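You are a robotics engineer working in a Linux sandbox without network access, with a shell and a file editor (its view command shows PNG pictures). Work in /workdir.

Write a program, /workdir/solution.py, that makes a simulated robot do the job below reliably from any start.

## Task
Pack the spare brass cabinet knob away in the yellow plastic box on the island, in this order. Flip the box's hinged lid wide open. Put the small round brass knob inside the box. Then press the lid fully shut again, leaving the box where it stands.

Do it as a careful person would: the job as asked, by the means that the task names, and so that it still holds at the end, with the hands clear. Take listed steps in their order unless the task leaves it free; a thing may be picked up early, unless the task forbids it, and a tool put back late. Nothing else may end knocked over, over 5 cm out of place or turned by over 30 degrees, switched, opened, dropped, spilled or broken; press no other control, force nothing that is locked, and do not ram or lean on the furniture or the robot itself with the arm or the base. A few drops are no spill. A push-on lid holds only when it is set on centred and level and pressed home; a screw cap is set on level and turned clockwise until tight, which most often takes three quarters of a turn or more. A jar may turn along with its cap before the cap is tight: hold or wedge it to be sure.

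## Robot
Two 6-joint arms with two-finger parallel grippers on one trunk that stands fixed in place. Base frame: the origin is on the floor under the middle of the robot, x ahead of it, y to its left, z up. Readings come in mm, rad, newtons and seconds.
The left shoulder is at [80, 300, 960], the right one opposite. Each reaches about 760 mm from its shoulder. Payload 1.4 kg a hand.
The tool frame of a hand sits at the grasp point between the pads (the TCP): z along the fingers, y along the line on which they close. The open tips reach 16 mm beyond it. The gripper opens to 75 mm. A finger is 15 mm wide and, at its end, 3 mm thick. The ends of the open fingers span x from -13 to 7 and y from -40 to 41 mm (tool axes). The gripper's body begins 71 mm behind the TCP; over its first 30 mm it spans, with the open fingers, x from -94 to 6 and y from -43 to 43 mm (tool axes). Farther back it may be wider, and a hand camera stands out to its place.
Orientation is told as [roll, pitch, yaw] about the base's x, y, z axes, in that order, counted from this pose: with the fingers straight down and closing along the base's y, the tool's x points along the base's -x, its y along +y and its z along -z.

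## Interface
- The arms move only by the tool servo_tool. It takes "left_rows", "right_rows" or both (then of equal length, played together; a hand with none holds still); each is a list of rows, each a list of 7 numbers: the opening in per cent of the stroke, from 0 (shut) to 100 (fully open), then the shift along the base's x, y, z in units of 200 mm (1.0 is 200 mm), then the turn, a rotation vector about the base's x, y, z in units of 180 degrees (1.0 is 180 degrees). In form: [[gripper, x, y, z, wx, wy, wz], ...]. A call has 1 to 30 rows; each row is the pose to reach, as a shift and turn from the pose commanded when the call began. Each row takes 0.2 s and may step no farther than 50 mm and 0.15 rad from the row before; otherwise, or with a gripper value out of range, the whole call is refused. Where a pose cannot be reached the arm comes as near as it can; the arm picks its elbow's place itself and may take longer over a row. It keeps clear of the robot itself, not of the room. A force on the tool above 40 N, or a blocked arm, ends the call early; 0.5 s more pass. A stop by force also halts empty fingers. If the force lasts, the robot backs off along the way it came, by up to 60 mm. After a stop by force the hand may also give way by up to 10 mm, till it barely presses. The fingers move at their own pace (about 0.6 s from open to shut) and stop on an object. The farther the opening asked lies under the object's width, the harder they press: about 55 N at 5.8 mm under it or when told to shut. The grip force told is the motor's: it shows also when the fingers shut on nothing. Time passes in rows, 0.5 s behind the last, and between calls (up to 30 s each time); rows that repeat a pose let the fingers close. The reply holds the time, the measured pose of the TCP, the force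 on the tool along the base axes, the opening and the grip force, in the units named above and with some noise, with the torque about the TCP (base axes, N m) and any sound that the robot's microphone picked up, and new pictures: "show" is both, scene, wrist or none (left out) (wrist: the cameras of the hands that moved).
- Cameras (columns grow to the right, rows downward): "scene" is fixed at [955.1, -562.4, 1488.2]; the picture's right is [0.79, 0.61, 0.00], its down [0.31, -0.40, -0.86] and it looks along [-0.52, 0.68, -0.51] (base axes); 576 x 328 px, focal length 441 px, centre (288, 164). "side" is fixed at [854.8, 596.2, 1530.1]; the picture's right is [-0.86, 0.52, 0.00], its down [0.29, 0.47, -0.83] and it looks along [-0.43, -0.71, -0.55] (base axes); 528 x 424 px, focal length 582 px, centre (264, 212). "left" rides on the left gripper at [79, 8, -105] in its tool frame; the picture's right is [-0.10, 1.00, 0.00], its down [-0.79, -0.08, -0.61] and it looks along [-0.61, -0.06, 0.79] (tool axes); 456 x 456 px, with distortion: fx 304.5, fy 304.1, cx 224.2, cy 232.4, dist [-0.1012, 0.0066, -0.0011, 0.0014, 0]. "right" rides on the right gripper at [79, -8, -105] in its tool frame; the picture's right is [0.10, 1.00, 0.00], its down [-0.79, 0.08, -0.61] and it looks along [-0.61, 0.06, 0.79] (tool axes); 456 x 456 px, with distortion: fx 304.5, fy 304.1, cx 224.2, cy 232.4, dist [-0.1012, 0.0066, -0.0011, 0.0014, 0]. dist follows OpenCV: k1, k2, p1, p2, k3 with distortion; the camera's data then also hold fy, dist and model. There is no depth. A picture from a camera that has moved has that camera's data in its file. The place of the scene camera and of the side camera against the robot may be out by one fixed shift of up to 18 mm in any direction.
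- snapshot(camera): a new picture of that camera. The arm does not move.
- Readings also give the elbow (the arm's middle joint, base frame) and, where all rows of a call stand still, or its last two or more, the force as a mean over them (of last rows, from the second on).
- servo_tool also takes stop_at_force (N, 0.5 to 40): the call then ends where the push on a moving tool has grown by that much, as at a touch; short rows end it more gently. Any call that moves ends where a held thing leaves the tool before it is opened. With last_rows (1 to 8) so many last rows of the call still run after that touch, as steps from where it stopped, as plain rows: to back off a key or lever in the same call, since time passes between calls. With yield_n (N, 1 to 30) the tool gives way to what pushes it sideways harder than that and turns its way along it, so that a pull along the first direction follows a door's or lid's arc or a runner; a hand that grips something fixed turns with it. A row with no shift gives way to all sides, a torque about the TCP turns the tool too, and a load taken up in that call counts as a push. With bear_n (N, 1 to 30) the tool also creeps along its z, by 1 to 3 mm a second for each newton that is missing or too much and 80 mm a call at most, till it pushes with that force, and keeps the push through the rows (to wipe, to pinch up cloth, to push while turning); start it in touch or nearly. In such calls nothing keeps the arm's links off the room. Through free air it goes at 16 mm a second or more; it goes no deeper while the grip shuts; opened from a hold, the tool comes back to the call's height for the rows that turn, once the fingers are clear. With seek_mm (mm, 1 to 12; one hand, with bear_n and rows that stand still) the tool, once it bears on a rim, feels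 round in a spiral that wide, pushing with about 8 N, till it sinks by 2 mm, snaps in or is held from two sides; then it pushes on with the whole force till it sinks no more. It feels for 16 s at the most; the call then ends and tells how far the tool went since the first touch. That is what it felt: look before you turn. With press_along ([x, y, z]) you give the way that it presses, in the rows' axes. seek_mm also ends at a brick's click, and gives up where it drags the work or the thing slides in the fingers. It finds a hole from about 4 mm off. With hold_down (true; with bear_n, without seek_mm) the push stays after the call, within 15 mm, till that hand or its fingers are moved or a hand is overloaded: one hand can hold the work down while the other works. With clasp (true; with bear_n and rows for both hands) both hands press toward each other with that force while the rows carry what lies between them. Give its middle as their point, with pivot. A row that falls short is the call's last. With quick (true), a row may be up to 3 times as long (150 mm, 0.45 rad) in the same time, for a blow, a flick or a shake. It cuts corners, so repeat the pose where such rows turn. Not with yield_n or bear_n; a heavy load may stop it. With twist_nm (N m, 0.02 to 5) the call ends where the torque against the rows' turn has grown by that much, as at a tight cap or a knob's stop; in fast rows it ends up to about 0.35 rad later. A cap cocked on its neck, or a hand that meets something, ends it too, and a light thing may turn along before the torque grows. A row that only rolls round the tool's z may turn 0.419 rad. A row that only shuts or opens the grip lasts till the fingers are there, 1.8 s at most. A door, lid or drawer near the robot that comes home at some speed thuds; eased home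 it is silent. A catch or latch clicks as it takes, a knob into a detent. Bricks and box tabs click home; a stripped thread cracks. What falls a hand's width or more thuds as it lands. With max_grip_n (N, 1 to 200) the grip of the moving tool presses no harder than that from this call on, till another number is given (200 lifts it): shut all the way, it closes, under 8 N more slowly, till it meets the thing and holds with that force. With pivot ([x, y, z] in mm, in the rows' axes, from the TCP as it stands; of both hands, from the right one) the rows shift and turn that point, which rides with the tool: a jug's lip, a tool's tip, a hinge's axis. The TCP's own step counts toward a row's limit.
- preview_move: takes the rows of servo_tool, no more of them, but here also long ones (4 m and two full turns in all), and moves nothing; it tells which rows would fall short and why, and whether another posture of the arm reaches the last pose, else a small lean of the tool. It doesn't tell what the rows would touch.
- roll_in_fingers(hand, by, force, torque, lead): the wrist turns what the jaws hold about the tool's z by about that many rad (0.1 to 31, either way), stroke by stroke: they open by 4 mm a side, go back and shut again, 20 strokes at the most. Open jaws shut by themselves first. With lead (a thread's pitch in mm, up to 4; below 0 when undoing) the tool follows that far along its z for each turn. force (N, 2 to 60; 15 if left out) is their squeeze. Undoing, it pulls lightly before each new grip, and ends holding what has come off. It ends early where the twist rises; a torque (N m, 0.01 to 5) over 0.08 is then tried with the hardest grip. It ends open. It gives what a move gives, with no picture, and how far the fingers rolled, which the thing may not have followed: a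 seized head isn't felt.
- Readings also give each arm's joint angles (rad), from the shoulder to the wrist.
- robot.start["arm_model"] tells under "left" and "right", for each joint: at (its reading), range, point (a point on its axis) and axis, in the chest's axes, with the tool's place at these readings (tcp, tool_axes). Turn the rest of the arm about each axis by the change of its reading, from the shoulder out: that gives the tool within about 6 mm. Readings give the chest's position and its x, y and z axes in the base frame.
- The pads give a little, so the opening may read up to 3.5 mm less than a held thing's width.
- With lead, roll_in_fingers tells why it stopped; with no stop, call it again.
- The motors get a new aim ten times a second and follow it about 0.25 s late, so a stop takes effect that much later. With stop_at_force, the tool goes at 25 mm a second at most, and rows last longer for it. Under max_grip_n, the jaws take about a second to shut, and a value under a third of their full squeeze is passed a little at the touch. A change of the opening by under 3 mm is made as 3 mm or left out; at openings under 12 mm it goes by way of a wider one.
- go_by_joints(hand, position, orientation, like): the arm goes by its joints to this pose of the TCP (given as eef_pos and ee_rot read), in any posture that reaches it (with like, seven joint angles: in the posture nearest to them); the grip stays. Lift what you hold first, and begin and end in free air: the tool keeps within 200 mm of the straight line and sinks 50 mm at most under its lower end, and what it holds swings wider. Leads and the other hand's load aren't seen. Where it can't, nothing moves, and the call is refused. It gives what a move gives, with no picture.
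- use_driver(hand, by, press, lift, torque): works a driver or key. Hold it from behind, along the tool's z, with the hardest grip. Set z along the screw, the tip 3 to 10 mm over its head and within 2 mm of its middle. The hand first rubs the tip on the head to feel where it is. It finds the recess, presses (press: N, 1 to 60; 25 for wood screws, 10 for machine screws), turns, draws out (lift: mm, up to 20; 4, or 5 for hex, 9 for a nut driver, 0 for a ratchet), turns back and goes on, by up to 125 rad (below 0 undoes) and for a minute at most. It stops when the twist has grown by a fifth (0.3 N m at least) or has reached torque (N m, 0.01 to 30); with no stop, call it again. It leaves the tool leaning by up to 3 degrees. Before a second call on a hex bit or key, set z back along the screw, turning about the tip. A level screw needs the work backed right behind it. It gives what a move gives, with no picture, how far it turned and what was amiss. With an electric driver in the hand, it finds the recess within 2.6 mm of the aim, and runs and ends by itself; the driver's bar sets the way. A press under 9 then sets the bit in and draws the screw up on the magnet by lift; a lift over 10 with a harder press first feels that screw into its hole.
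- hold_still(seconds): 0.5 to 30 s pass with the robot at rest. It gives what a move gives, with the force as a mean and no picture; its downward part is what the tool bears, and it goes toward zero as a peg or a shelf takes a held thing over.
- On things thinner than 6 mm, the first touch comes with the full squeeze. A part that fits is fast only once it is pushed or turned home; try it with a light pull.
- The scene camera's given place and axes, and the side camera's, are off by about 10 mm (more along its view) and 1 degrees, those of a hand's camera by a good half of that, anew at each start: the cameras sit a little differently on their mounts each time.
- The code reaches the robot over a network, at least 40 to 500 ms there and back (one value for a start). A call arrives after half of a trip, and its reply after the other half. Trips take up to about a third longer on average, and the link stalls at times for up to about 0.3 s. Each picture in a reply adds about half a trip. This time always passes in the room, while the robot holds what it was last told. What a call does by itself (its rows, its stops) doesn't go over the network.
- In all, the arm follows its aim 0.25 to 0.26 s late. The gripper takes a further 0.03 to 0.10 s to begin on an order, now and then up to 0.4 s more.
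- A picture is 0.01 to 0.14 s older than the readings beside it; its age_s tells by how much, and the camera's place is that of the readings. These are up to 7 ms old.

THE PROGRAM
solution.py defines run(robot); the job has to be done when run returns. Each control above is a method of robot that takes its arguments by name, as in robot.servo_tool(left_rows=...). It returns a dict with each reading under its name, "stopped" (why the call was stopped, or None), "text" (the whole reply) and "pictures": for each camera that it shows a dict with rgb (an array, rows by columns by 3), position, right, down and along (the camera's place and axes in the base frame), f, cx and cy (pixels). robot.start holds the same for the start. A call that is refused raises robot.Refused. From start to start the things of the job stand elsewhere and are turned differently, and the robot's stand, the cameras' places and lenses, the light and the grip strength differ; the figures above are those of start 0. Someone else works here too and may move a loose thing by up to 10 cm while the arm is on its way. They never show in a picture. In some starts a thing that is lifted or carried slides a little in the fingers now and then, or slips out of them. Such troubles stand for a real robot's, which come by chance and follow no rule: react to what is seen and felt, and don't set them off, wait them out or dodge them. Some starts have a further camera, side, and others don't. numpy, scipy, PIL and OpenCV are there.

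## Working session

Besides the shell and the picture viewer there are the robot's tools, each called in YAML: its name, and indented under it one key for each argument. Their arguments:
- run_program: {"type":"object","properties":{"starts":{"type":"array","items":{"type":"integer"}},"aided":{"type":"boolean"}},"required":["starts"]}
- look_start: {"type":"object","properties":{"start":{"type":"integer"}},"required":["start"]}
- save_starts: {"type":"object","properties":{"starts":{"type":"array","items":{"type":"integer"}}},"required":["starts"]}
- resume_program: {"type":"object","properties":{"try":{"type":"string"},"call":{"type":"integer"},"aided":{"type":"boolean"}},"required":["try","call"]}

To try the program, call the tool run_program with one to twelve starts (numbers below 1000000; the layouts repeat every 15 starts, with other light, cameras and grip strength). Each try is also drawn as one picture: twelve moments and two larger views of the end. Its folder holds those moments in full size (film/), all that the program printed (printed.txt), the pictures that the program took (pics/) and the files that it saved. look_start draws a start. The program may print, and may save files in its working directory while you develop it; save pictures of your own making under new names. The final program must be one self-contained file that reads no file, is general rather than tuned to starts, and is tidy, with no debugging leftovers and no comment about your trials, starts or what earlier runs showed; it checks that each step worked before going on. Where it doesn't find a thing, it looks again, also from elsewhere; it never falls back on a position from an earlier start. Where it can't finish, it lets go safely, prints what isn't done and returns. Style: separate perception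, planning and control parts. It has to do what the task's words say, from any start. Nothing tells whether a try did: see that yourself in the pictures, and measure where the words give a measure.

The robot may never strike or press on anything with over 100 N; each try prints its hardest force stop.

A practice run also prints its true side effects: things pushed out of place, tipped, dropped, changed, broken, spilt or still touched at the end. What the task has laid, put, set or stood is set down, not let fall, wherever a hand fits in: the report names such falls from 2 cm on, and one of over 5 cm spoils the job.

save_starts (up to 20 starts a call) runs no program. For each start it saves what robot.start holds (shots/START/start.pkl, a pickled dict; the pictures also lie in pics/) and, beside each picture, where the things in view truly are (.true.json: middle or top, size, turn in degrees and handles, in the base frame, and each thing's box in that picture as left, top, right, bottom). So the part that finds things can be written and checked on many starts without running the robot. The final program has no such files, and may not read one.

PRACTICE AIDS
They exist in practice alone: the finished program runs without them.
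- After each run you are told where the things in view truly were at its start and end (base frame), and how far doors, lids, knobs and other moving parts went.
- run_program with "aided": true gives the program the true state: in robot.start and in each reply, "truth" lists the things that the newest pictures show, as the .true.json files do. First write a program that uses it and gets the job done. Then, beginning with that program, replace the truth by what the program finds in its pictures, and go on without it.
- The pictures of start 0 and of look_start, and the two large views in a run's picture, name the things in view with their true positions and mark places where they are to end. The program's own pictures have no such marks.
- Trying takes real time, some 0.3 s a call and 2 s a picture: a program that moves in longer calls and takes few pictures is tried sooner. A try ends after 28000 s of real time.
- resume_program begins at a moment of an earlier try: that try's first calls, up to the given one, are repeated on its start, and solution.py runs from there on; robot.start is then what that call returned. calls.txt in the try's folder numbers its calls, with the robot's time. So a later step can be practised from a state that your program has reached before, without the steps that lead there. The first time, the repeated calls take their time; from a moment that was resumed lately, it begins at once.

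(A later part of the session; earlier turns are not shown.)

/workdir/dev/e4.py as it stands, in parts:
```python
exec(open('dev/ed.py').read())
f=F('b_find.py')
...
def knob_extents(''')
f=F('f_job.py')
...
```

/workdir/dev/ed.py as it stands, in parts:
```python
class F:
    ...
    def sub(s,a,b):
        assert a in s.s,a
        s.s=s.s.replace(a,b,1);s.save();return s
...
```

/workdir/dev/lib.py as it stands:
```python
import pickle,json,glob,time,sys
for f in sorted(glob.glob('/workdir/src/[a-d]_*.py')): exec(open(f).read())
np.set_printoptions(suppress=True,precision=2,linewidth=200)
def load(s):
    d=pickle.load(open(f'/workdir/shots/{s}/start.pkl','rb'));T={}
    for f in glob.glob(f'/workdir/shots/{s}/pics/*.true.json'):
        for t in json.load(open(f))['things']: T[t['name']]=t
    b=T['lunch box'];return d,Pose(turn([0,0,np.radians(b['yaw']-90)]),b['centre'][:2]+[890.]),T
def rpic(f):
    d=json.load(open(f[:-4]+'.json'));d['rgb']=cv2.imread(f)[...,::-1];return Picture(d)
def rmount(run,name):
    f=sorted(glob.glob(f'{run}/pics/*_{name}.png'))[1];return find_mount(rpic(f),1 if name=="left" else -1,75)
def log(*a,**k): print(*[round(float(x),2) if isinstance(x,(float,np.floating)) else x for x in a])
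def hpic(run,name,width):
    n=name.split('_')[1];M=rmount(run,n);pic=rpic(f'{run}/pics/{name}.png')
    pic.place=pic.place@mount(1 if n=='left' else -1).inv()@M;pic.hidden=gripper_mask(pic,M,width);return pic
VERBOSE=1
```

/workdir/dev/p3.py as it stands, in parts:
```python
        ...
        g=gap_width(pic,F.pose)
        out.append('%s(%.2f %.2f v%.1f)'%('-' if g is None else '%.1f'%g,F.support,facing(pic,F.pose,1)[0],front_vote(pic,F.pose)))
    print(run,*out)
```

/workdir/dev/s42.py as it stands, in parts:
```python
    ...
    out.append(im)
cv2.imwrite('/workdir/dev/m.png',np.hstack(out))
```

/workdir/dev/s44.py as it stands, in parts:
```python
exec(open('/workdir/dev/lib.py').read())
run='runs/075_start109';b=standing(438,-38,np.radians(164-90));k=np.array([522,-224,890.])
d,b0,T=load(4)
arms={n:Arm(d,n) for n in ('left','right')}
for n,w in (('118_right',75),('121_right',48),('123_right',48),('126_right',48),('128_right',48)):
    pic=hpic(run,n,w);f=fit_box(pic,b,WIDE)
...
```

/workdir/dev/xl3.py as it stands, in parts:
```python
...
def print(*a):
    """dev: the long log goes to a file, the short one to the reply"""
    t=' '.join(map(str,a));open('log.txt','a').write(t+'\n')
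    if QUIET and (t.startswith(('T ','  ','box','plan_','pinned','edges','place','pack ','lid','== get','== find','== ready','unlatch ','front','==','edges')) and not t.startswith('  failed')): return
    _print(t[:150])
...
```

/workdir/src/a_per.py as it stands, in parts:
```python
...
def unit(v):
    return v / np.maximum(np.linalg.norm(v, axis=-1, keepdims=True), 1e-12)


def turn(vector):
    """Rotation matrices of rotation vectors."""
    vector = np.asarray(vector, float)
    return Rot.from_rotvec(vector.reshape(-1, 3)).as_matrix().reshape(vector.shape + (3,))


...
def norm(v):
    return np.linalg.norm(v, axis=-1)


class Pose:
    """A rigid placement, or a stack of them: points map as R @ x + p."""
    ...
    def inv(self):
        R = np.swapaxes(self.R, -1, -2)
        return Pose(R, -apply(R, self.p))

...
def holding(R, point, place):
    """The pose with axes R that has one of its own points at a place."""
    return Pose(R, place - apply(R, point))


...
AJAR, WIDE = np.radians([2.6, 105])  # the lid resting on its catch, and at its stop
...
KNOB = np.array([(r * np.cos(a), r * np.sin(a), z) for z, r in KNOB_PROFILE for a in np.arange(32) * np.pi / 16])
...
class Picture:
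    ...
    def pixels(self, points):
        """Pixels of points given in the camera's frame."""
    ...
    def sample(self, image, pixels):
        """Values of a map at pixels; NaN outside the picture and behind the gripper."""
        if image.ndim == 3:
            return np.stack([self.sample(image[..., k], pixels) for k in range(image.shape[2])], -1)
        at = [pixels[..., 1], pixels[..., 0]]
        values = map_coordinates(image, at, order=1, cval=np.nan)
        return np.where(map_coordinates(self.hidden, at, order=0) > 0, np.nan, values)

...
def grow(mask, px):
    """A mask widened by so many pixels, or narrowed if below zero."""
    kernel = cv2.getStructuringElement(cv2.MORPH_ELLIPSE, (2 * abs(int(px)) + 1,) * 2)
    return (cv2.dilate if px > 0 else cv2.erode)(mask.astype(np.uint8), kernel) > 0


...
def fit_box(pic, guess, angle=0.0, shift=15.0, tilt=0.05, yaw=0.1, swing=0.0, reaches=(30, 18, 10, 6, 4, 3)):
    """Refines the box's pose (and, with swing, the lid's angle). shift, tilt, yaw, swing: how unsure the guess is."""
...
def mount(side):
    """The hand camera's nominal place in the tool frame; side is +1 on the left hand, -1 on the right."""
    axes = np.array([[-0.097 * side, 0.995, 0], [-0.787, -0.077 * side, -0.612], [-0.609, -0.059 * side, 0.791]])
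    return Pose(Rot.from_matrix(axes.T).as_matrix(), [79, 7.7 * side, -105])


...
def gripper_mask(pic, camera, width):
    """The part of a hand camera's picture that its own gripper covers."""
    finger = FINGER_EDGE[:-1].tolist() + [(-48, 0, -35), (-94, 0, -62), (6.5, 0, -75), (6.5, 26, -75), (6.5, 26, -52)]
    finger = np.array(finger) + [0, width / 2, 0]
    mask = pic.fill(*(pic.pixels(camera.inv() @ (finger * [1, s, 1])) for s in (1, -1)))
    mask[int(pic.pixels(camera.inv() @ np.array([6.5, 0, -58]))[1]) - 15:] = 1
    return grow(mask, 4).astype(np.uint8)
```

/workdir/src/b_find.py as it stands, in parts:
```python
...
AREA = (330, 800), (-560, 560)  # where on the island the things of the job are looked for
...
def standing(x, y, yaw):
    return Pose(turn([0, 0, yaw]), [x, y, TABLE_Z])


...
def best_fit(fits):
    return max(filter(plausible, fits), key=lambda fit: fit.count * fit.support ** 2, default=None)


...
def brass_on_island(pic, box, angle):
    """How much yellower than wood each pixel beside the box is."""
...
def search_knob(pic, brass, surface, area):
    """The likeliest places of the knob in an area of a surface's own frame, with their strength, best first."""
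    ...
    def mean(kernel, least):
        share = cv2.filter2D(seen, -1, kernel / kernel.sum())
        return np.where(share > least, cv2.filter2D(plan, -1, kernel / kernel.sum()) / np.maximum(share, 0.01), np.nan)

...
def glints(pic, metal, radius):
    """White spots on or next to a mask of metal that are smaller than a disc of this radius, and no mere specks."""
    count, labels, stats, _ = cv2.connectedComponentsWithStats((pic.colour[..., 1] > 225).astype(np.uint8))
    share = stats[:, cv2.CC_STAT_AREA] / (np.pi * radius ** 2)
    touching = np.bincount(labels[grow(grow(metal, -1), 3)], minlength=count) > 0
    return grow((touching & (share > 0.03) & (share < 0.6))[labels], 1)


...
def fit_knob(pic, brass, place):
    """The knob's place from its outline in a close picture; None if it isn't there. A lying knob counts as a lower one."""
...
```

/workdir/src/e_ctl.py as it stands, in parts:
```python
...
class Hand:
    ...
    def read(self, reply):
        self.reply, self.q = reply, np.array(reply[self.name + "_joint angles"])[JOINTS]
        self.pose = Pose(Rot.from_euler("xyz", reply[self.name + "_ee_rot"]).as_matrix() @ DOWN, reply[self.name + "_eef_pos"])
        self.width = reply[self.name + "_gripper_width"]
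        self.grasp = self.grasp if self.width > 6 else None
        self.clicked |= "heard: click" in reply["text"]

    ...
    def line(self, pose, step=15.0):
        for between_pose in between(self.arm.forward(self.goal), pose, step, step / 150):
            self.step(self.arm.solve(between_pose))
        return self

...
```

```bash
cd /workdir; cat > dev/s45.py <<'E'
exec(open('/workdir/dev/lib.py').read())
run='runs/075_start109';b=standing(438,-38,np.radians(164-90));k=np.array([522,-224,890.])
pic=hpic(run,'128_right',48);f=fit_box(pic,b,WIDE)
br=brass_on_island(pic,f.pose,WIDE)
print(search_knob(pic,br,Pose(p=(0,0,890)),AREA)[:2])
pl=search_knob(pic,br,Pose(p=(0,0,890)),AREA)[0][1]
D,E,r=knob_extents(pic,br,pl);print(r,pic.pixels(pic.place.inv()@(pl+[0,0,10])))
im=pic.rgb[...,::-1].copy();S=5
im2=np.clip(np.nan_to_num(br)*200+60,0,255).astype(np.uint8)[...,None].repeat(3,2)
out=[]
for I in (im,im2):
    I=cv2.resize(I,None,fx=S,fy=S,interpolation=cv2.INTER_NEAREST)
    for d,e in zip(D,E):
        p=d*e;t=np.array([-d[1],d[0]])
        cv2.line(I,tuple(((p-500*t+.5)*S).astype(int).tolist()),tuple(((p+500*t+.5)*S).astype(int).tolist()),(255,0,255),1)
    out.append(I[0:130*S,170*S:290*S])
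cv2.imwrite('/workdir/dev/m.png',np.hstack(out))
print(pic.colour[60:100:3,222].astype(int).tolist())
E
python3 dev/s45.py
```

```text
[(np.float32(0.46626288), array([ 514., -248.,  890.])), (np.float32(0.06885123), array([ 424., -156.,  890.]))]
43.83636929002956 [226.28  37.88]
[[77, 49, 12], [78, 50, 15], [77, 50, 16], [80, 55, 21], [90, 69, 32], [217, 211, 197], [239, 238, 237], [239, 239, 239], [239, 238, 238], [240, 241, 239], [188, 185, 178], [182, 178, 171], [179, 177, 171], [182, 180, 175]]
```

View /workdir/dev/m.png

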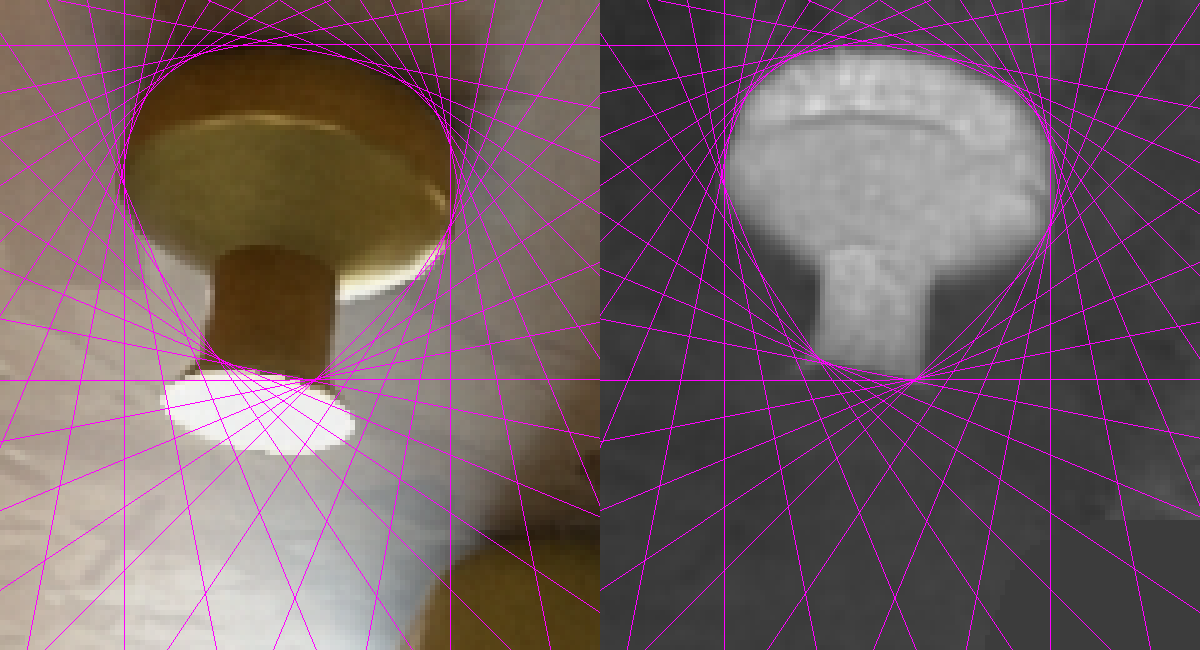

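```bash
cd /workdir; cat >> dev/s45.py <<'E'
count, labels, stats, _ = cv2.connectedComponentsWithStats((pic.colour[..., 1] > 225).astype(np.uint8))
print(labels[83,222],stats[labels[83,222]],br[83,222],pic.hidden[83,222],br[60:90:2,222])
g=glints(pic,np.nan_to_num(br)>0.25,r);print(g.sum(),g[83,222])
E
python3 dev/s45.py; grep -n "def knob_extents" -A22 src/b_find.py
```

```text
[(np.float32(0.46626288), array([ 514., -248.,  890.])), (np.float32(0.06885123), array([ 424., -156.,  890.]))]
43.83636929002956 [226.28  37.88]
[[77, 49, 12], [78, 50, 15], [77, 50, 16], [80, 55, 21], [90, 69, 32], [217, 211, 197], [239, 238, 237], [239, 239, 239], [239, 238, 238], [240, 241, 239], [188, 185, 178], [182, 178, 171], [179, 177, 171], [182, 180, 175]]
2 [203  75  37  16 418] 0.007814499 0 [0.55 0.54 0.46 0.44 0.4  0.37 0.32 0.09 0.02 0.   0.   0.01 0.   0.   0.01]
992 False
171:def knob_extents(pic, brass, place):
172-    """Directions in the picture, how far the brass patch at a place extends in each, and the knob's radius in pixels."""
173-    X = pic.place.inv() @ (place + [0, 0, 10])
174-    centre, radius = pic.pixels(X), 16 * pic.f[0] / max(X[2], 60)
175-    v, u = np.indices(brass.shape)
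176-    off, brass = np.hypot(u - centre[0], v - centre[1]) / radius, np.where(pic.hidden > 0, np.nan, brass)
177-    near, around = (off < 0.8) & np.isfinite(brass), (off > 1.8) & (off < 3) & np.isfinite(brass)
178-    if near.sum() < 30 or around.sum() < 30:
179-        return None
180-    ground, metal = np.median(brass[around]), np.percentile(brass[near], 70)
181-    mask = np.nan_to_num(brass, nan=-9) > ground + min(0.45 * (metal - ground), 0.2)
182-    mask = grow(grow((mask | (glints(pic, mask & (off < 2.2), radius) & np.isfinite(brass))) & (off < 2.2), -1), 1)
183-    count, labels = cv2.connectedComponents(grow(mask, 2).astype(np.uint8))
184-    if metal < ground + 0.15 or count < 2:
185-        return None
186-    pixels = np.argwhere(mask & (labels == 1 + np.bincount(labels[near], minlength=count)[1:].argmax()))[:, ::-1]
187-    directions = turn(np.arange(32)[:, None] * [0, 0, np.pi / 16])[:, :2, 0]
188-    extents = pixels @ directions.T
189-    free = np.isfinite(pic.sample(brass, pixels[extents.argmax(0)] + 3 * directions))
190-    return (directions[free], extents.max(0)[free] + 0.5, radius) if free.sum() >= 12 else None
191-
192-
193-def fit_knob(pic, brass, place):
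```

```bash
cd /workdir; cat > dev/e5.py <<'E'
exec(open('dev/ed.py').read())
f=F('b_find.py')
f.sub("labels[grow(grow(metal, -1), 3)]","labels[grow(grow(metal, -1), 6)]")
E
python3 dev/e5.py; python3 dev/s44.py | tail -2; python3 dev/s45.py | tail -1; ls dev/*.pkl; grep -l "fit_knob\|knob_on_island" dev/s*.py | tr '\n' ' '
```

```text
  knob fit 0.12 0.12 [ 519.44 -227.2   882.85] 1.0 32
   knob [ 519.5  -227.41  882.52]
1492 True
dev/edges.pkl
dev/inbox.pkl
dev/lidshare.pkl
dev/views.pkl
dev/walls.pkl
dev/s41.py dev/s42.py dev/s44.py 
```

View /workdir/dev/m.png

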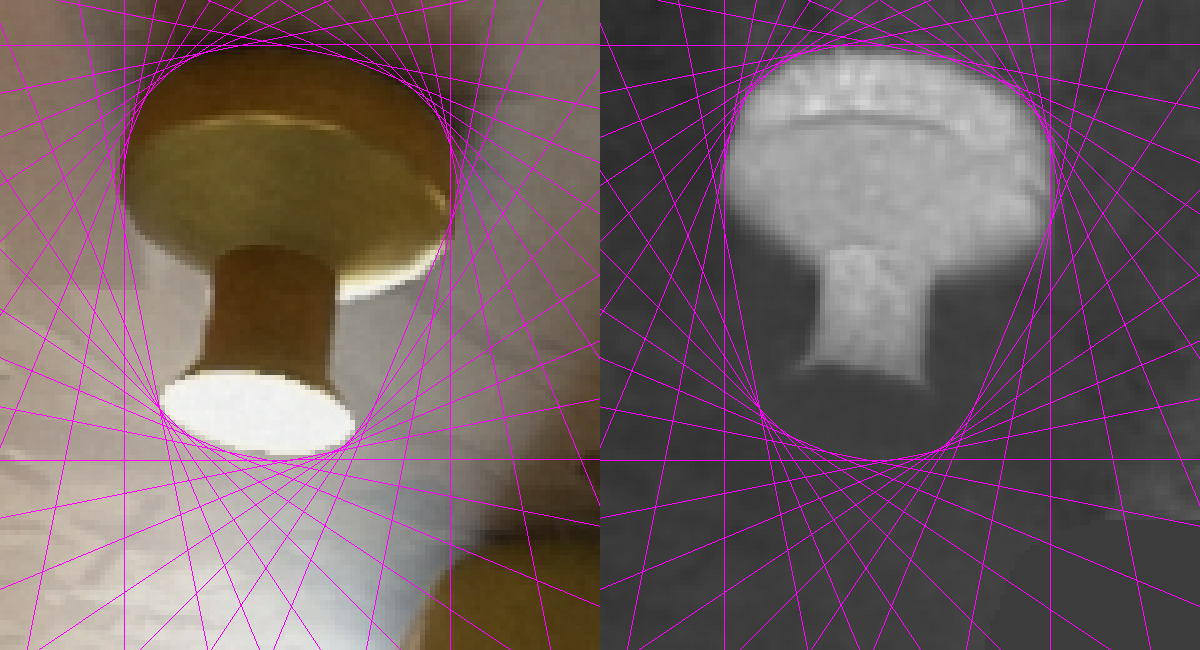

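```bash
cd /workdir; cat > dev/s46.py <<'E'
exec(open('/workdir/dev/lib.py').read())
import os,re
from multiprocessing import Pool
def one(run):
    global VERBOSE
    VERBOSE=0
    s=int(run.split('start')[1]);d,b,T=load(s%15);out=[]
    k0=np.array(T['brass cabinet knob']['centre'][:2]+[890.]) if 'brass cabinet knob' in T else None
    if k0 is None: return out
    M={}
    for f in sorted(glob.glob(run+'/pics/*_left.png')+glob.glob(run+'/pics/*_right.png'))[4:]:
        j=json.load(open(f[:-4]+'.json'));p=np.array(j['position'])
        if p[2]>1040 or norm(p-k0)>230: continue
        n=f.split('_')[-1][:-4]
        if n not in M: M[n]=rmount(run,n)
        pic=rpic(f);pic.place=pic.place@mount(1 if n=='left' else -1).inv()@M[n];pic.hidden=gripper_mask(pic,M[n],48)
        X=pic.place.inv()@k0
        if X[2]<60 or abs(X[0])>0.6*X[2] or X[1]>0.2*X[2]: continue
        fit=best_fit([fit_box(pic,b,WIDE),fit_box(pic,b,0)])
        box,ang=(fit.pose,fit.angle) if fit else (b,WIDE)
        br=brass_on_island(pic,box,ang)
        pk=[q for a,q in search_knob(pic,br,Pose(p=(0,0,890)),AREA)[:3] if a>0.3 and norm(q-k0)<70]
        if pk: out.append((f,M[n].R,M[n].p,box.R,box.p,ang,pk[0]))
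    return out
if __name__=='__main__':
    runs=[r for r in sorted(glob.glob('runs/*_start*')) if int(r[5:8])>=62]
    with Pool(2) as P: res=sum(P.map(one,runs,1),[])
    pickle.dump(res,open('dev/knobs.pkl','wb'));print(len(runs),len(res))
E
time python3 dev/s46.py 2>&1 | tail -3
```

```text
99 247
real	2m31.251s
user	4m17.191s
sys	0m20.192s
```

```bash
cd /workdir; cat > dev/s47.py <<'E'
exec(open('/workdir/dev/lib.py').read())
from multiprocessing import Pool
res=pickle.load(open('dev/knobs.pkl','rb'))
def get(r):
    f,MR,Mp,bR,bp,ang,pl=r;n=f.split('_')[-1][:-4];M=Pose(MR,Mp)
    pic=rpic(f);pic.place=pic.place@mount(1 if n=='left' else -1).inv()@M;pic.hidden=gripper_mask(pic,M,48)
    return pic,brass_on_island(pic,Pose(bR,bp),ang),pl
L=[]
def log(*a): L.append(a)
def one(r):
    L.clear();pic,br,pl=get(r);k=fit_knob(pic,br,pl)
    return (L[0][1],L[0][2],L[0][4],L[0][5],k) if L else (9,9,0,0,None)
if __name__=='__main__':
    with Pool(2) as P: o=P.map(one,res)
    c=np.array([x[0] for x in o]);print(np.percentile(c,[10,50,75,90,95]),(c>0.2).sum(),len(c))
    tiles=[]
    for i in np.argsort(-c)[:32]:
        pic,br,pl=get(res[i]);e=knob_extents(pic,br,pl);u,v=pic.pixels(pic.place.inv()@(pl+[0,0,13])).astype(int)
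        im=pic.rgb[...,::-1].copy();S=2
        im=cv2.resize(im,None,fx=S,fy=S)
        if e:
            for d,x in zip(e[0],e[1]):
                t=np.array([-d[1],d[0]]);p=d*x+t*(t@[u,v])
                cv2.line(im,tuple(((p-22*t+.5)*S).astype(int).tolist()),tuple(((p+22*t+.5)*S).astype(int).tolist()),(255,0,255),1)
        im=cv2.copyMakeBorder(im,120,120,120,120,0)[v*S:v*S+240,u*S:u*S+240] if 0<=u<456 and 0<=v<456 else np.zeros((240,240,3),np.uint8)
        cv2.putText(im,res[i][0][5:].replace('_start','_').replace('/pics/',' ')[:11]+' %.2f %.2f %.1f'%o[i][:3],(2,12),0,0.42,(0,255,0),1);tiles.append(im)
    cv2.imwrite('dev/m.png',np.vstack([np.hstack(tiles[k:k+8]) for k in range(0,32,8)]))
E
time python3 dev/s47.py
```

```text
[0.02 0.06 0.11 0.18 0.44] 21 247
real	0m8.082s
user	0m13.217s
sys	0m1.353s
```

View /workdir/dev/m.png

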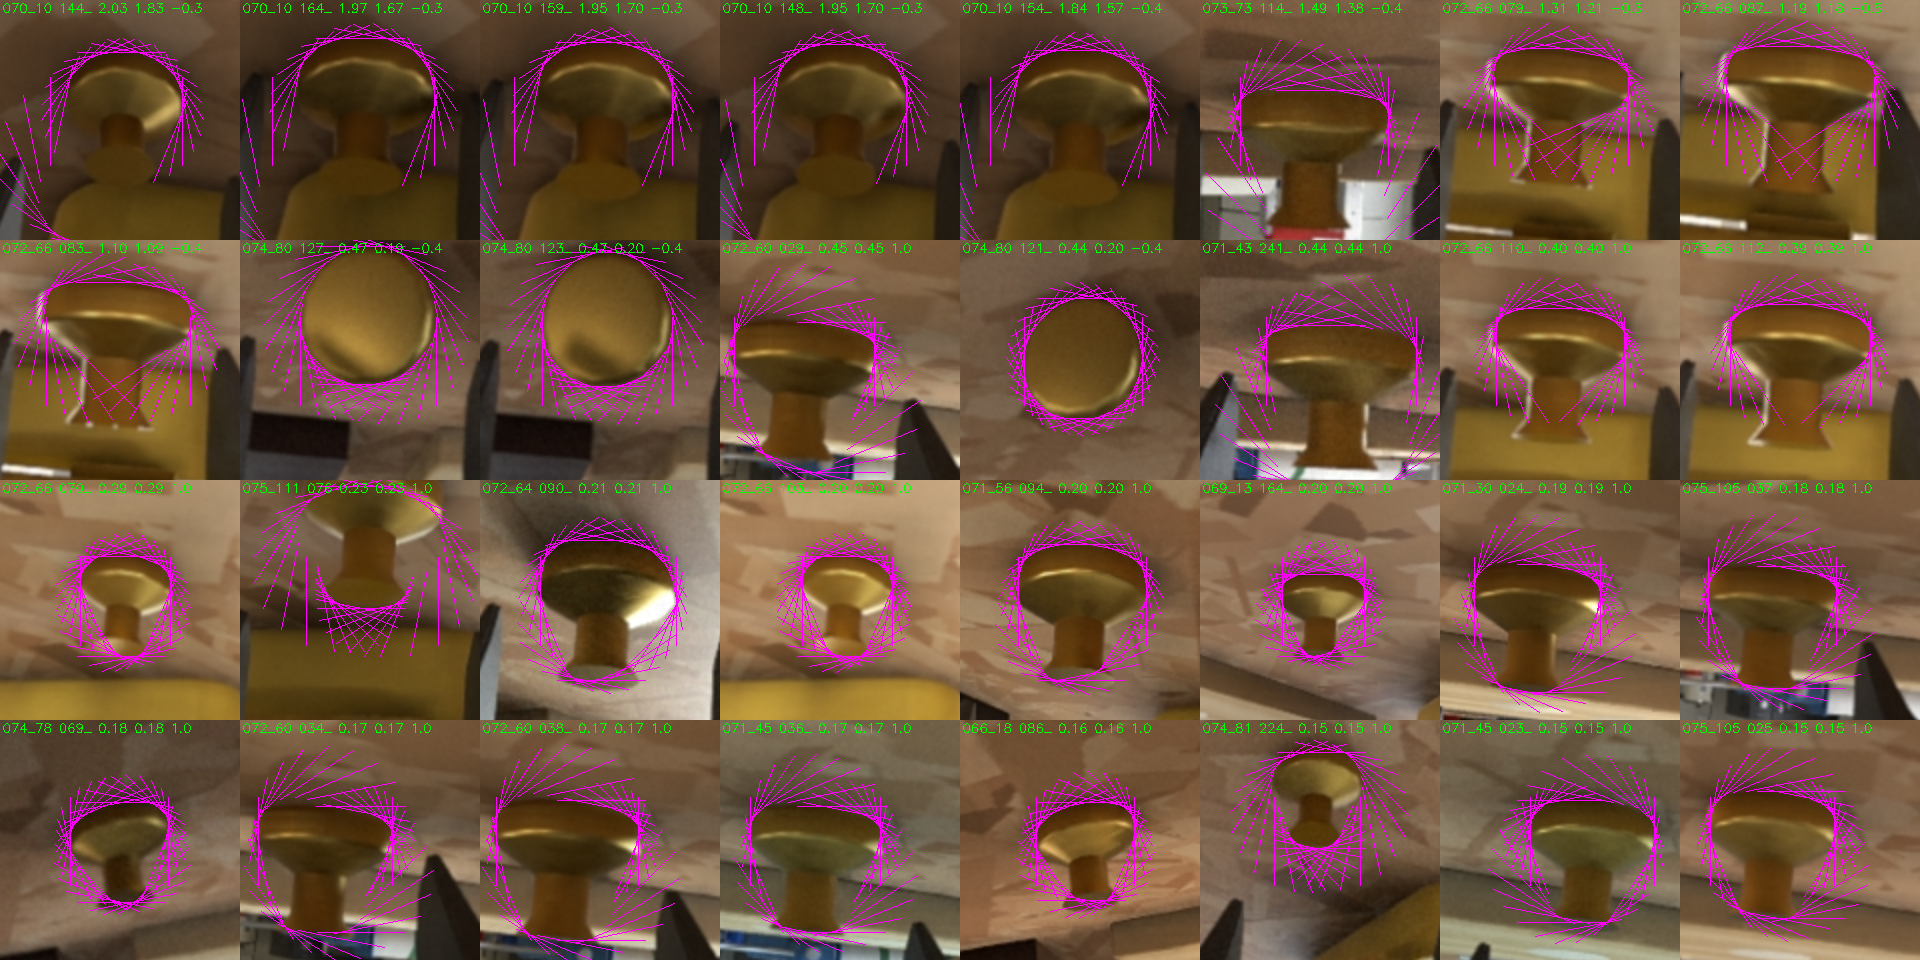

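```bash
cd /workdir; cat > dev/newknob.py <<'E'
KNOB_PARTS = [[(0, 11), (1.5, 14.8), (4, 16), (6, 15.8), (12, 5.5)], [(12, 5.5), (23, 5.5)], [(23, 5.5), (26, 8.5)]]
def lathe(parts): return [np.array([(r * np.cos(a), r * np.sin(a), z) for z, r in part for a in np.arange(32) * np.pi / 16]) for part in parts]
KNOB2 = lathe(KNOB_PARTS)
COMPASS = turn(np.arange(32)[:, None] * [0, 0, np.pi / 16])[:, :2, 0]

def knob_patch(pic, brass, place):
    """The pixels about a place whose colour tells something, how surely each is brass, and the knob's radius in pixels."""
    X = pic.place.inv() @ (place + [0, 0, 10])
    centre, radius = pic.pixels(X), 16 * pic.f[0] / max(X[2], 60)
    v, u = np.indices(brass.shape)
    off, known = np.hypot(u - centre[0], v - centre[1]) / radius, np.isfinite(brass) & (pic.hidden == 0)
    near, around = known & (off < 0.8), known & (off > 1.8) & (off < 3)
    if near.sum() < 30 or around.sum() < 30:
        return None
    ground, metal = np.median(brass[around]), np.percentile(brass[near], 70)
    if metal < ground + 0.15:
        return None
    half, stride = min(0.45 * (metal - ground), 0.2), int(radius / 14) + 1
    share = np.clip(0.5 + (brass - ground - half) / half, 0, 1)
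    used = known & (off < 2.1) & (u % stride == 0) & (v % stride == 0) & ((share > 0.5) | ~grow(pic.colour[..., 1] > 225, 2))
    return np.c_[u[used], v[used]], share[used], radius, stride

def beyond_knob(pic, pose, along, parts=None):
    return np.min([(along - (pic.pixels(pic.place.inv() @ pose @ part) @ COMPASS.T).max(0)).max(1) for part in parts or KNOB2], 0)

def fit_knob2(pic, brass, place, full=False):
    patch = knob_patch(pic, brass, place)
    if patch is None:
        return None
    pixels, share, radius, stride = patch
    along, area = pixels @ COMPASS.T, np.pi * (radius / stride) ** 2

    def fit(pose, penalty):
        def moved(x):
            return Pose(turn(x[3:]) @ pose.R, pose.p + x[:3])

        def misses(x, blur):
            cover = 0.5 - 0.5 * np.tanh(beyond_knob(pic, moved(x), along) / blur)
            return np.r_[(cover - share) / np.sqrt(area), x / [600, 600, 100, 0.7, 0.7, 5]]

        x = np.zeros(6)
        for blur in (0.2 * radius, 0.06 * radius + 0.3):
            x = least_squares(misses, x, args=(blur,), x_scale=[1, 1, 1, 0.03, 0.03, 0.03], max_nfev=12, xtol=1e-3,ftol=1e-3).x
        out = beyond_knob(pic, moved(x), along)
        wrong = ((out < 0) != (share > 0.5))
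        return (misses(x,blur)**2).sum() + penalty, moved(x), wrong[out < 0.4 * radius].sum() / max((out < 0).sum(), 1), (out<0).sum()/area

    fits = [fit(Pose(p=place), 0)]
    if fits[0][2] > 0.12:
        upside_down = Pose(turn([np.pi, 0, 0]), place + [0, 0, 26])
        lying = [holding(turn([0, 0, a]) @ turn([0, 1.95, 0]), [0, 0, 9], place + [0, 0, 13]) for a in np.arange(6) * np.pi / 3]
        fits += [fit(pose, 0.03) for pose in [upside_down] + lying]
    cost, pose, wrong, vis = min(fits, key=lambda pair: pair[0])
    k=np.r_[(pose @ [0, 0, 7])[:2], (pose @ KNOB)[:, 2].min() - 5 * (abs(pose.R[2, 2]) < 0.8)]
    return (k,pose,fits[0][2],wrong,cost,vis) if full else k
E
cat > dev/s48.py <<'E'
exec(open('/workdir/dev/s47.py').read().split('def one')[0])
exec(open('/workdir/dev/newknob.py').read())
def one(r):
    L.clear();pic,br,pl=get(r);k=fit_knob(pic,br,pl);t=time.time();o=fit_knob2(pic,br,pl,True)
    return (L[0][1] if L else 9),k,o,time.time()-t
def tile(i,o):
    pic,br,pl=get(res[i]);u,v=pic.pixels(pic.place.inv()@(pl+[0,0,13])).astype(int);S=2
    im=cv2.resize(pic.rgb[...,::-1].copy(),None,fx=S,fy=S);im[cv2.resize(np.isnan(br).astype(np.uint8),None,fx=S,fy=S)>0,0]=140
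    if o:
        for part in KNOB2:
            h=cv2.convexHull(((pic.pixels(pic.place.inv()@o[1]@part)+.5)*S*8-4).astype(np.int32));cv2.polylines(im,[h],True,(255,0,255),1,8,3)
    im=cv2.copyMakeBorder(im,120,120,120,120,0)[v*S:v*S+240,u*S:u*S+240] if 0<=u<456 and 0<=v<456 else np.zeros((240,240,3),np.uint8)
    cv2.putText(im,res[i][0][5:].replace('_start','_').replace('/pics/',' ')[:11]+(' %.2f %.2f v%.1f'%(o[2],o[3],o[5]) if o else ''),(2,12),0,0.42,(0,255,0),1);return im
if __name__=='__main__':
    with Pool(2) as P: o=P.map(one,res)
    c=np.array([x[0] for x in o]);w=np.array([x[2][2] if x[2] else 9 for x in o]);print(np.percentile(w,[10,50,75,90,95]),np.percentile([x[3] for x in o],[50,95]))
    d=np.array([x[2][0]-x[1] if x[2] and x[1] is not None else [99]*3 for x in o]);g=c<0.08
    print('good',g.sum(),d[g].mean(0),d[g].std(0),np.percentile(norm(d[g]),[50,90,100]))
    order=list(np.argsort(-w)[:16]);order+=[i for i in np.argsort(-norm(d)) if i not in order][:16]
    print([round(float(norm(d[i])),1) for i in order])
    tiles=[tile(i,o[i][2]) for i in order]
    cv2.imwrite('dev/m.png',np.vstack([np.hstack(tiles[k:k+8]) for k in range(0,32,8)]))
E
time python3 dev/s48.py
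```

```text
[0.03 0.05 0.08 0.11 0.12] [0.11 0.64]
good 142 [ 0.92  0.24 -1.05] [0.87 0.75 0.93] [1.85 2.77 5.5 ]
[40.3, 3.3, 3.1, 2.2, 171.5, 171.5, 171.5, 2.9, 3.1, 3.0, 4.9, 4.6, 2.2, 1.6, 1.7, 5.2, 171.5, 171.5, 171.5, 171.5, 171.5, 171.5, 14.7, 13.5, 12.2, 8.5, 7.8, 7.2, 7.1, 6.7, 6.6, 6.5]
real	0m33.936s
user	1m3.359s
sys	0m1.875s
```

View /workdir/dev/m.png

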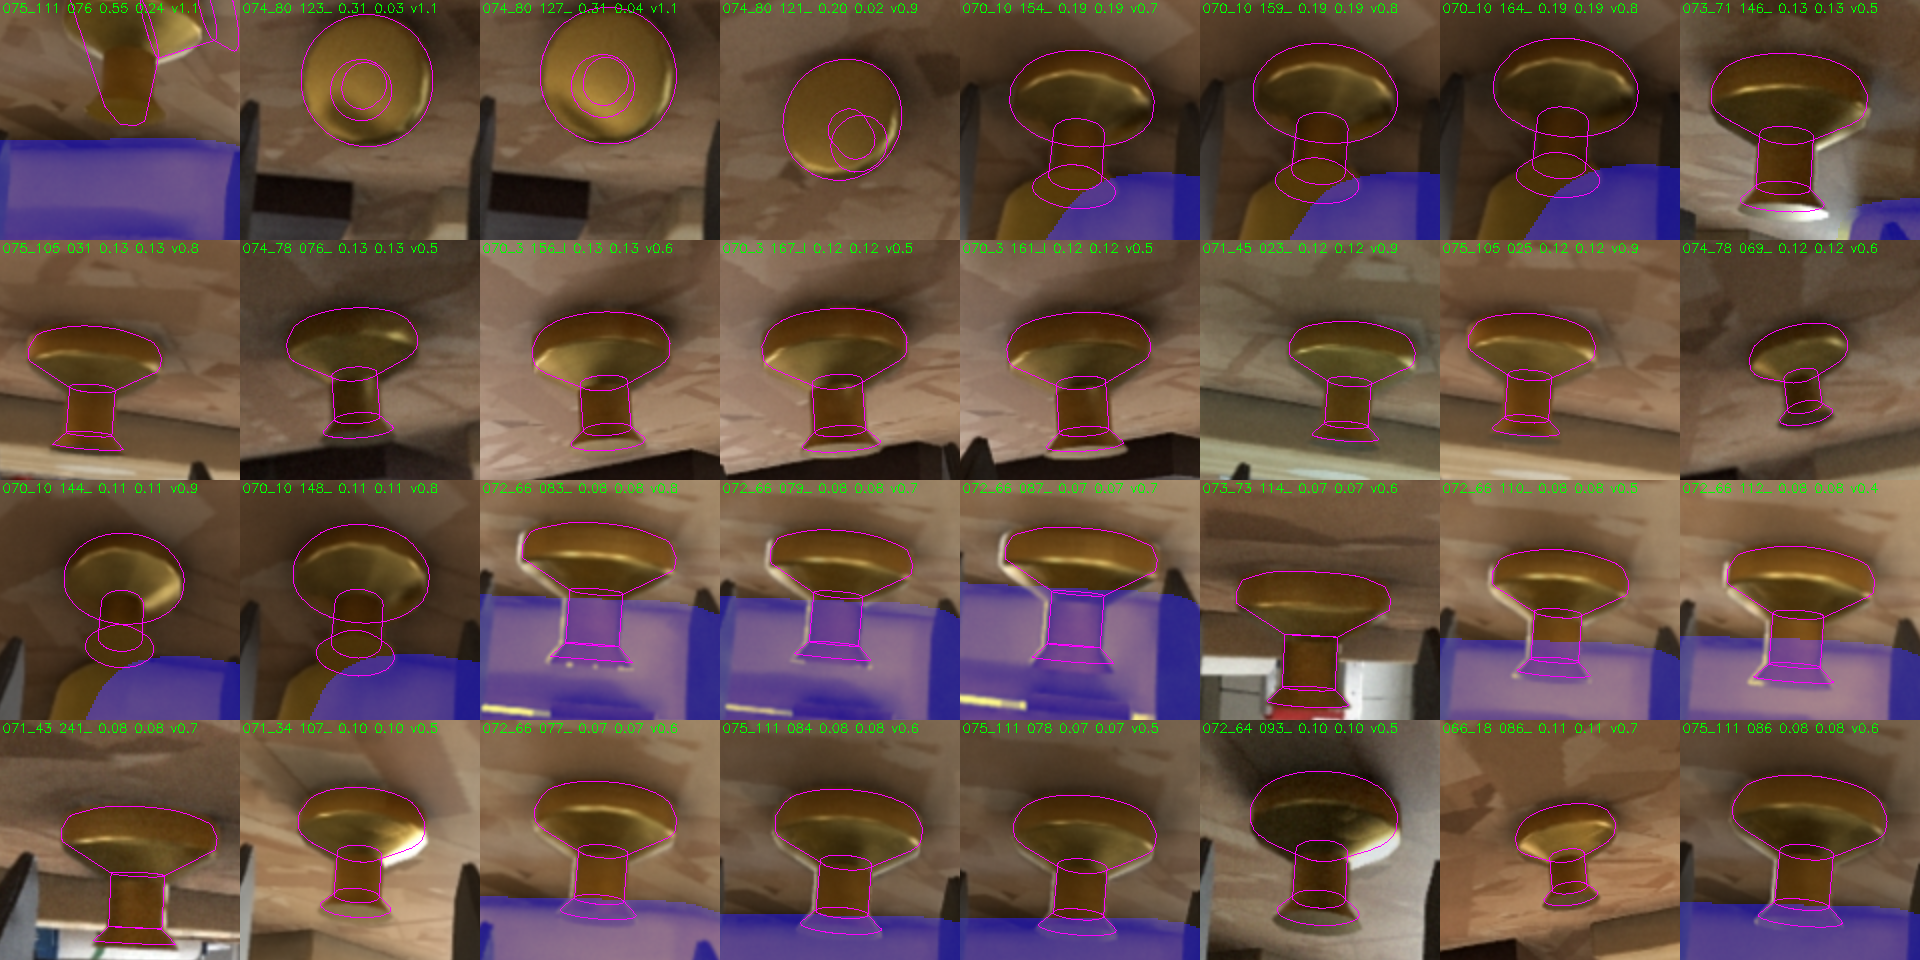

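```bash
cd /workdir; cat > dev/s49.py <<'E'
exec(open('/workdir/dev/s48.py').read().split('if __name__')[0])
# mean brass share in the knob's own side view, to read its profile
acc=[];
for r in res[::2]:
    pic,br,pl=get(r);L.clear();k=fit_knob(pic,br,pl)
    if not L or L[0][1]>0.08: continue
    e=unit(pic.place.p-k)
    if e[2]>0.45: continue
    side=unit(np.cross([0,0,1],e))
    y,z=np.meshgrid(np.arange(-20,20.1,0.25),np.arange(-4,32,0.25))
    px=pic.pixels(pic.place.inv()@(k+y[...,None]*side+z[...,None]*np.array([0,0,1.])))
    acc.append((e[2],pic.sample(pic.colour,px)))
acc.sort(key=lambda a:a[0]);print(len(acc),[round(a[0],2) for a in acc[:8]])
T=[]
for _,a in acc[:3]:
    im=cv2.resize(np.nan_to_num(a)[::-1,:,::-1].astype(np.uint8),None,fx=4,fy=4)
    for part in KNOB_PARTS:
        for s in (1,-1): cv2.polylines(im,[np.array([((s*r+20)*16+2,(31.75-z)*16+2) for z,r in part]).astype(np.int32)],False,(255,0,255))
    T.append(im)
cv2.imwrite('dev/m.png',np.hstack(T))
E
python3 dev/s49.py
```

```text
7 [np.float64(0.2), np.float64(0.26), np.float64(0.29), np.float64(0.31), np.float64(0.32), np.float64(0.36), np.float64(0.44)]
```

View /workdir/dev/m.png

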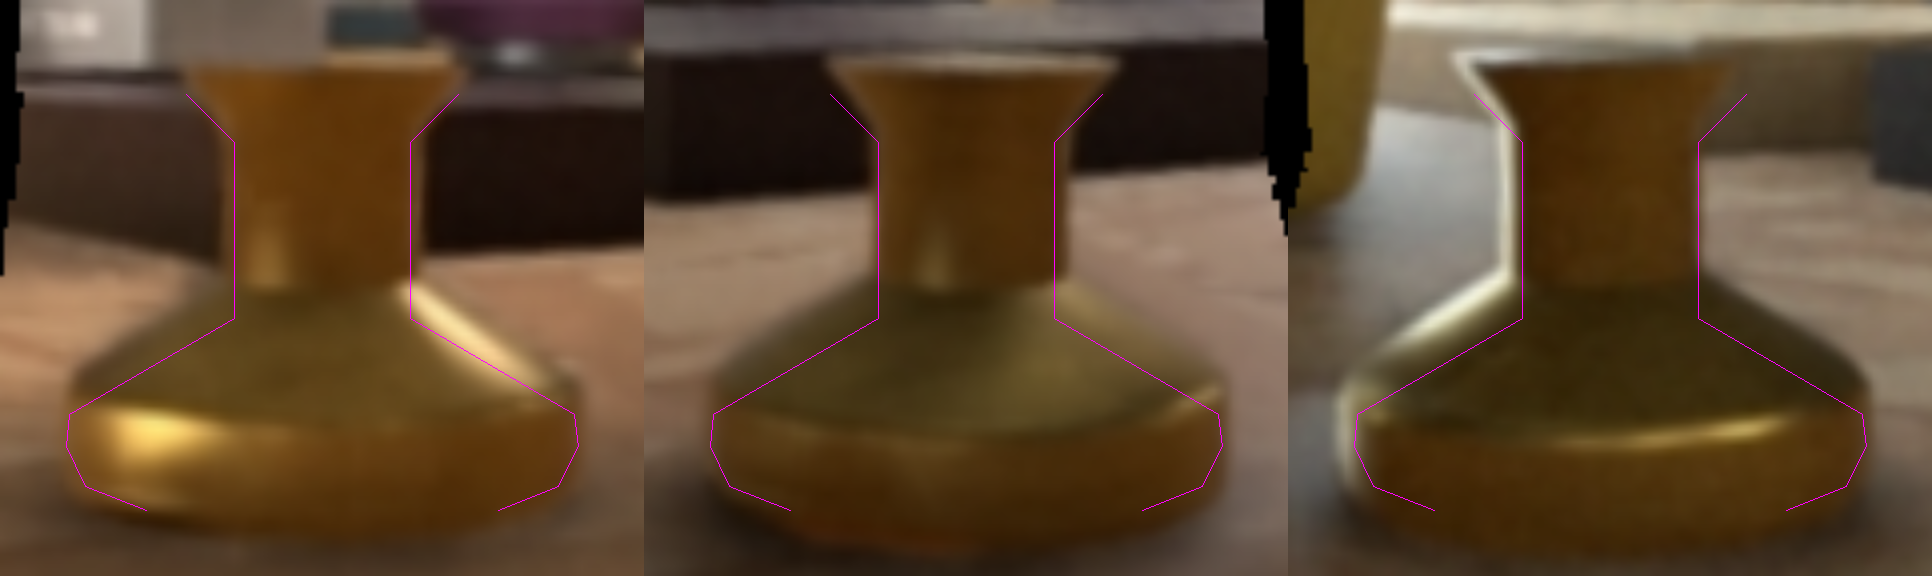

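```bash
cd /workdir; python3 - <<'E'
s=open('dev/newknob.py').read()
s=s.replace("[[(0, 11), (1.5, 14.8), (4, 16), (6, 15.8), (12, 5.5)], [(12, 5.5), (23, 5.5)], [(23, 5.5), (26, 8.5)]]","[[(0, 11), (2, 15.5), (6.5, 16), (13, 6)], [(13, 6), (22, 6)], [(22, 6), (26, 9)]]")
s=s.replace("return np.r_[(cover - share) / np.sqrt(area),","return np.r_[(cover - share) * weight,")
s=s.replace("    along, area = pixels @ COMPASS.T, np.pi * (radius / stride) ** 2\n","    along, area = pixels @ COMPASS.T, np.pi * (radius / stride) ** 2\n    weight = (0.6 + 0.4 * share) / np.sqrt(area)\n")
s=s.replace("(0.2 * radius, 0.06 * radius + 0.3)","(0.4 * radius, 0.15 * radius, 0.05 * radius + 0.3)")
open('dev/newknob.py','w').write(s)
E
time python3 dev/s48.py
```

```text
[0.04 0.08 0.09 0.11 0.13] [0.16 0.86]
good 142 [ 1.1   0.23 -1.29] [1.19 0.86 1.1 ] [2.32 3.51 5.55]
[171.5, 171.5, 171.5, 1.1, 0.9, 2.7, 10.6, 3.5, 171.5, 171.5, 2.3, 8.7, 6.3, 5.6, 2.0, 7.5, 171.5, 171.5, 171.5, 171.5, 14.6, 13.0, 12.2, 12.1, 10.1, 7.0, 7.0, 6.8, 6.6, 6.4, 6.2, 6.1]
real	0m46.817s
user	1m28.959s
sys	0m1.865s
```

View /workdir/dev/m.png

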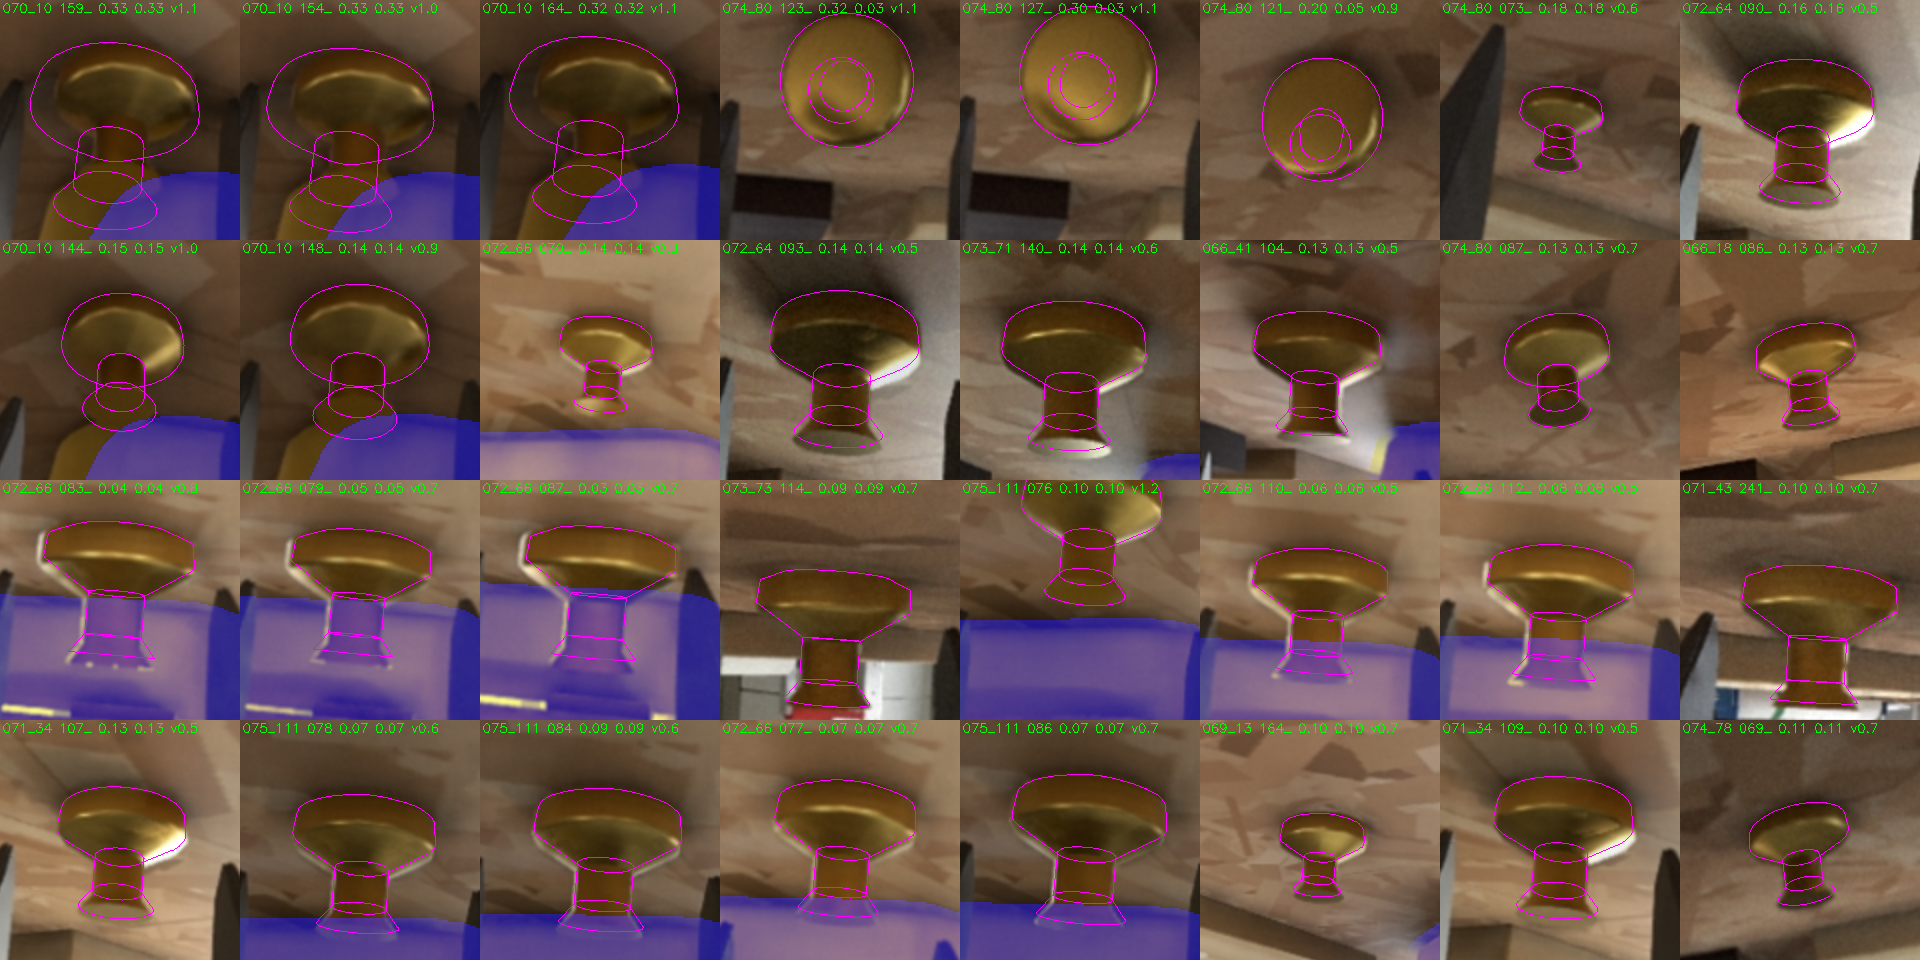

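```bash
cd /workdir; python3 - <<'E'
s=open('dev/newknob.py').read()
s=s.replace("[[(0, 11), (2, 15.5), (6.5, 16), (13, 6)], [(13, 6), (22, 6)], [(22, 6), (26, 9)]]","[[(0, 10.5), (2, 15.1), (6, 15.5), (12.5, 5.5)], [(12.5, 5.5), (22, 5.5)], [(22, 5.5), (25.5, 8.4)]]")
s=s.replace("(0.6 + 0.4 * share)","(0.85 + 0.15 * share)")
s=s.replace("(0.4 * radius, 0.15 * radius, 0.05 * radius + 0.3)","(0.3 * radius, 0.12 * radius, 0.04 * radius + 0.3)")
open('dev/newknob.py','w').write(s)
E
time python3 dev/s48.py; cat dev/s38.py | head -40
```

```text
[0.03 0.06 0.07 0.1  0.11] [0.13 0.4 ]
good 142 [-1.2  -0.16  0.84] [1.08 1.29 0.6 ] [1.42 3.84 8.67]
[1.8, 1.7, 0.4, 171.5, 171.5, 171.5, 8.6, 171.5, 4.9, 7.2, 6.7, 6.3, 9.4, 8.4, 5.6, 6.3, 171.5, 171.5, 171.5, 171.5, 171.5, 21.4, 17.0, 15.6, 11.9, 11.7, 11.2, 10.4, 10.4, 10.3, 10.3, 10.1]
exec(open('/workdir/dev/lib.py').read())
VERBOSE=0
def log(*a,**k): pass
R=pickle.load(open('dev/inbox.pkl','rb'));E=[];fp=0;miss=0
for f,d,b,kb,t in R:
    pic=rpic('runs/'+f);pic.place=Pose(*d['place']);pic.hidden=d['hidden'];b=Pose(*b)
    p=knob_in_box(pic,b)
    if kb is None: fp+=p is not None
    elif p is None: miss+=1
    else: E.append(norm((p-kb)[:2]))
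print(fp,miss,np.sort(E).round())
real	0m35.621s
user	1m7.213s
sys	0m1.852s
```

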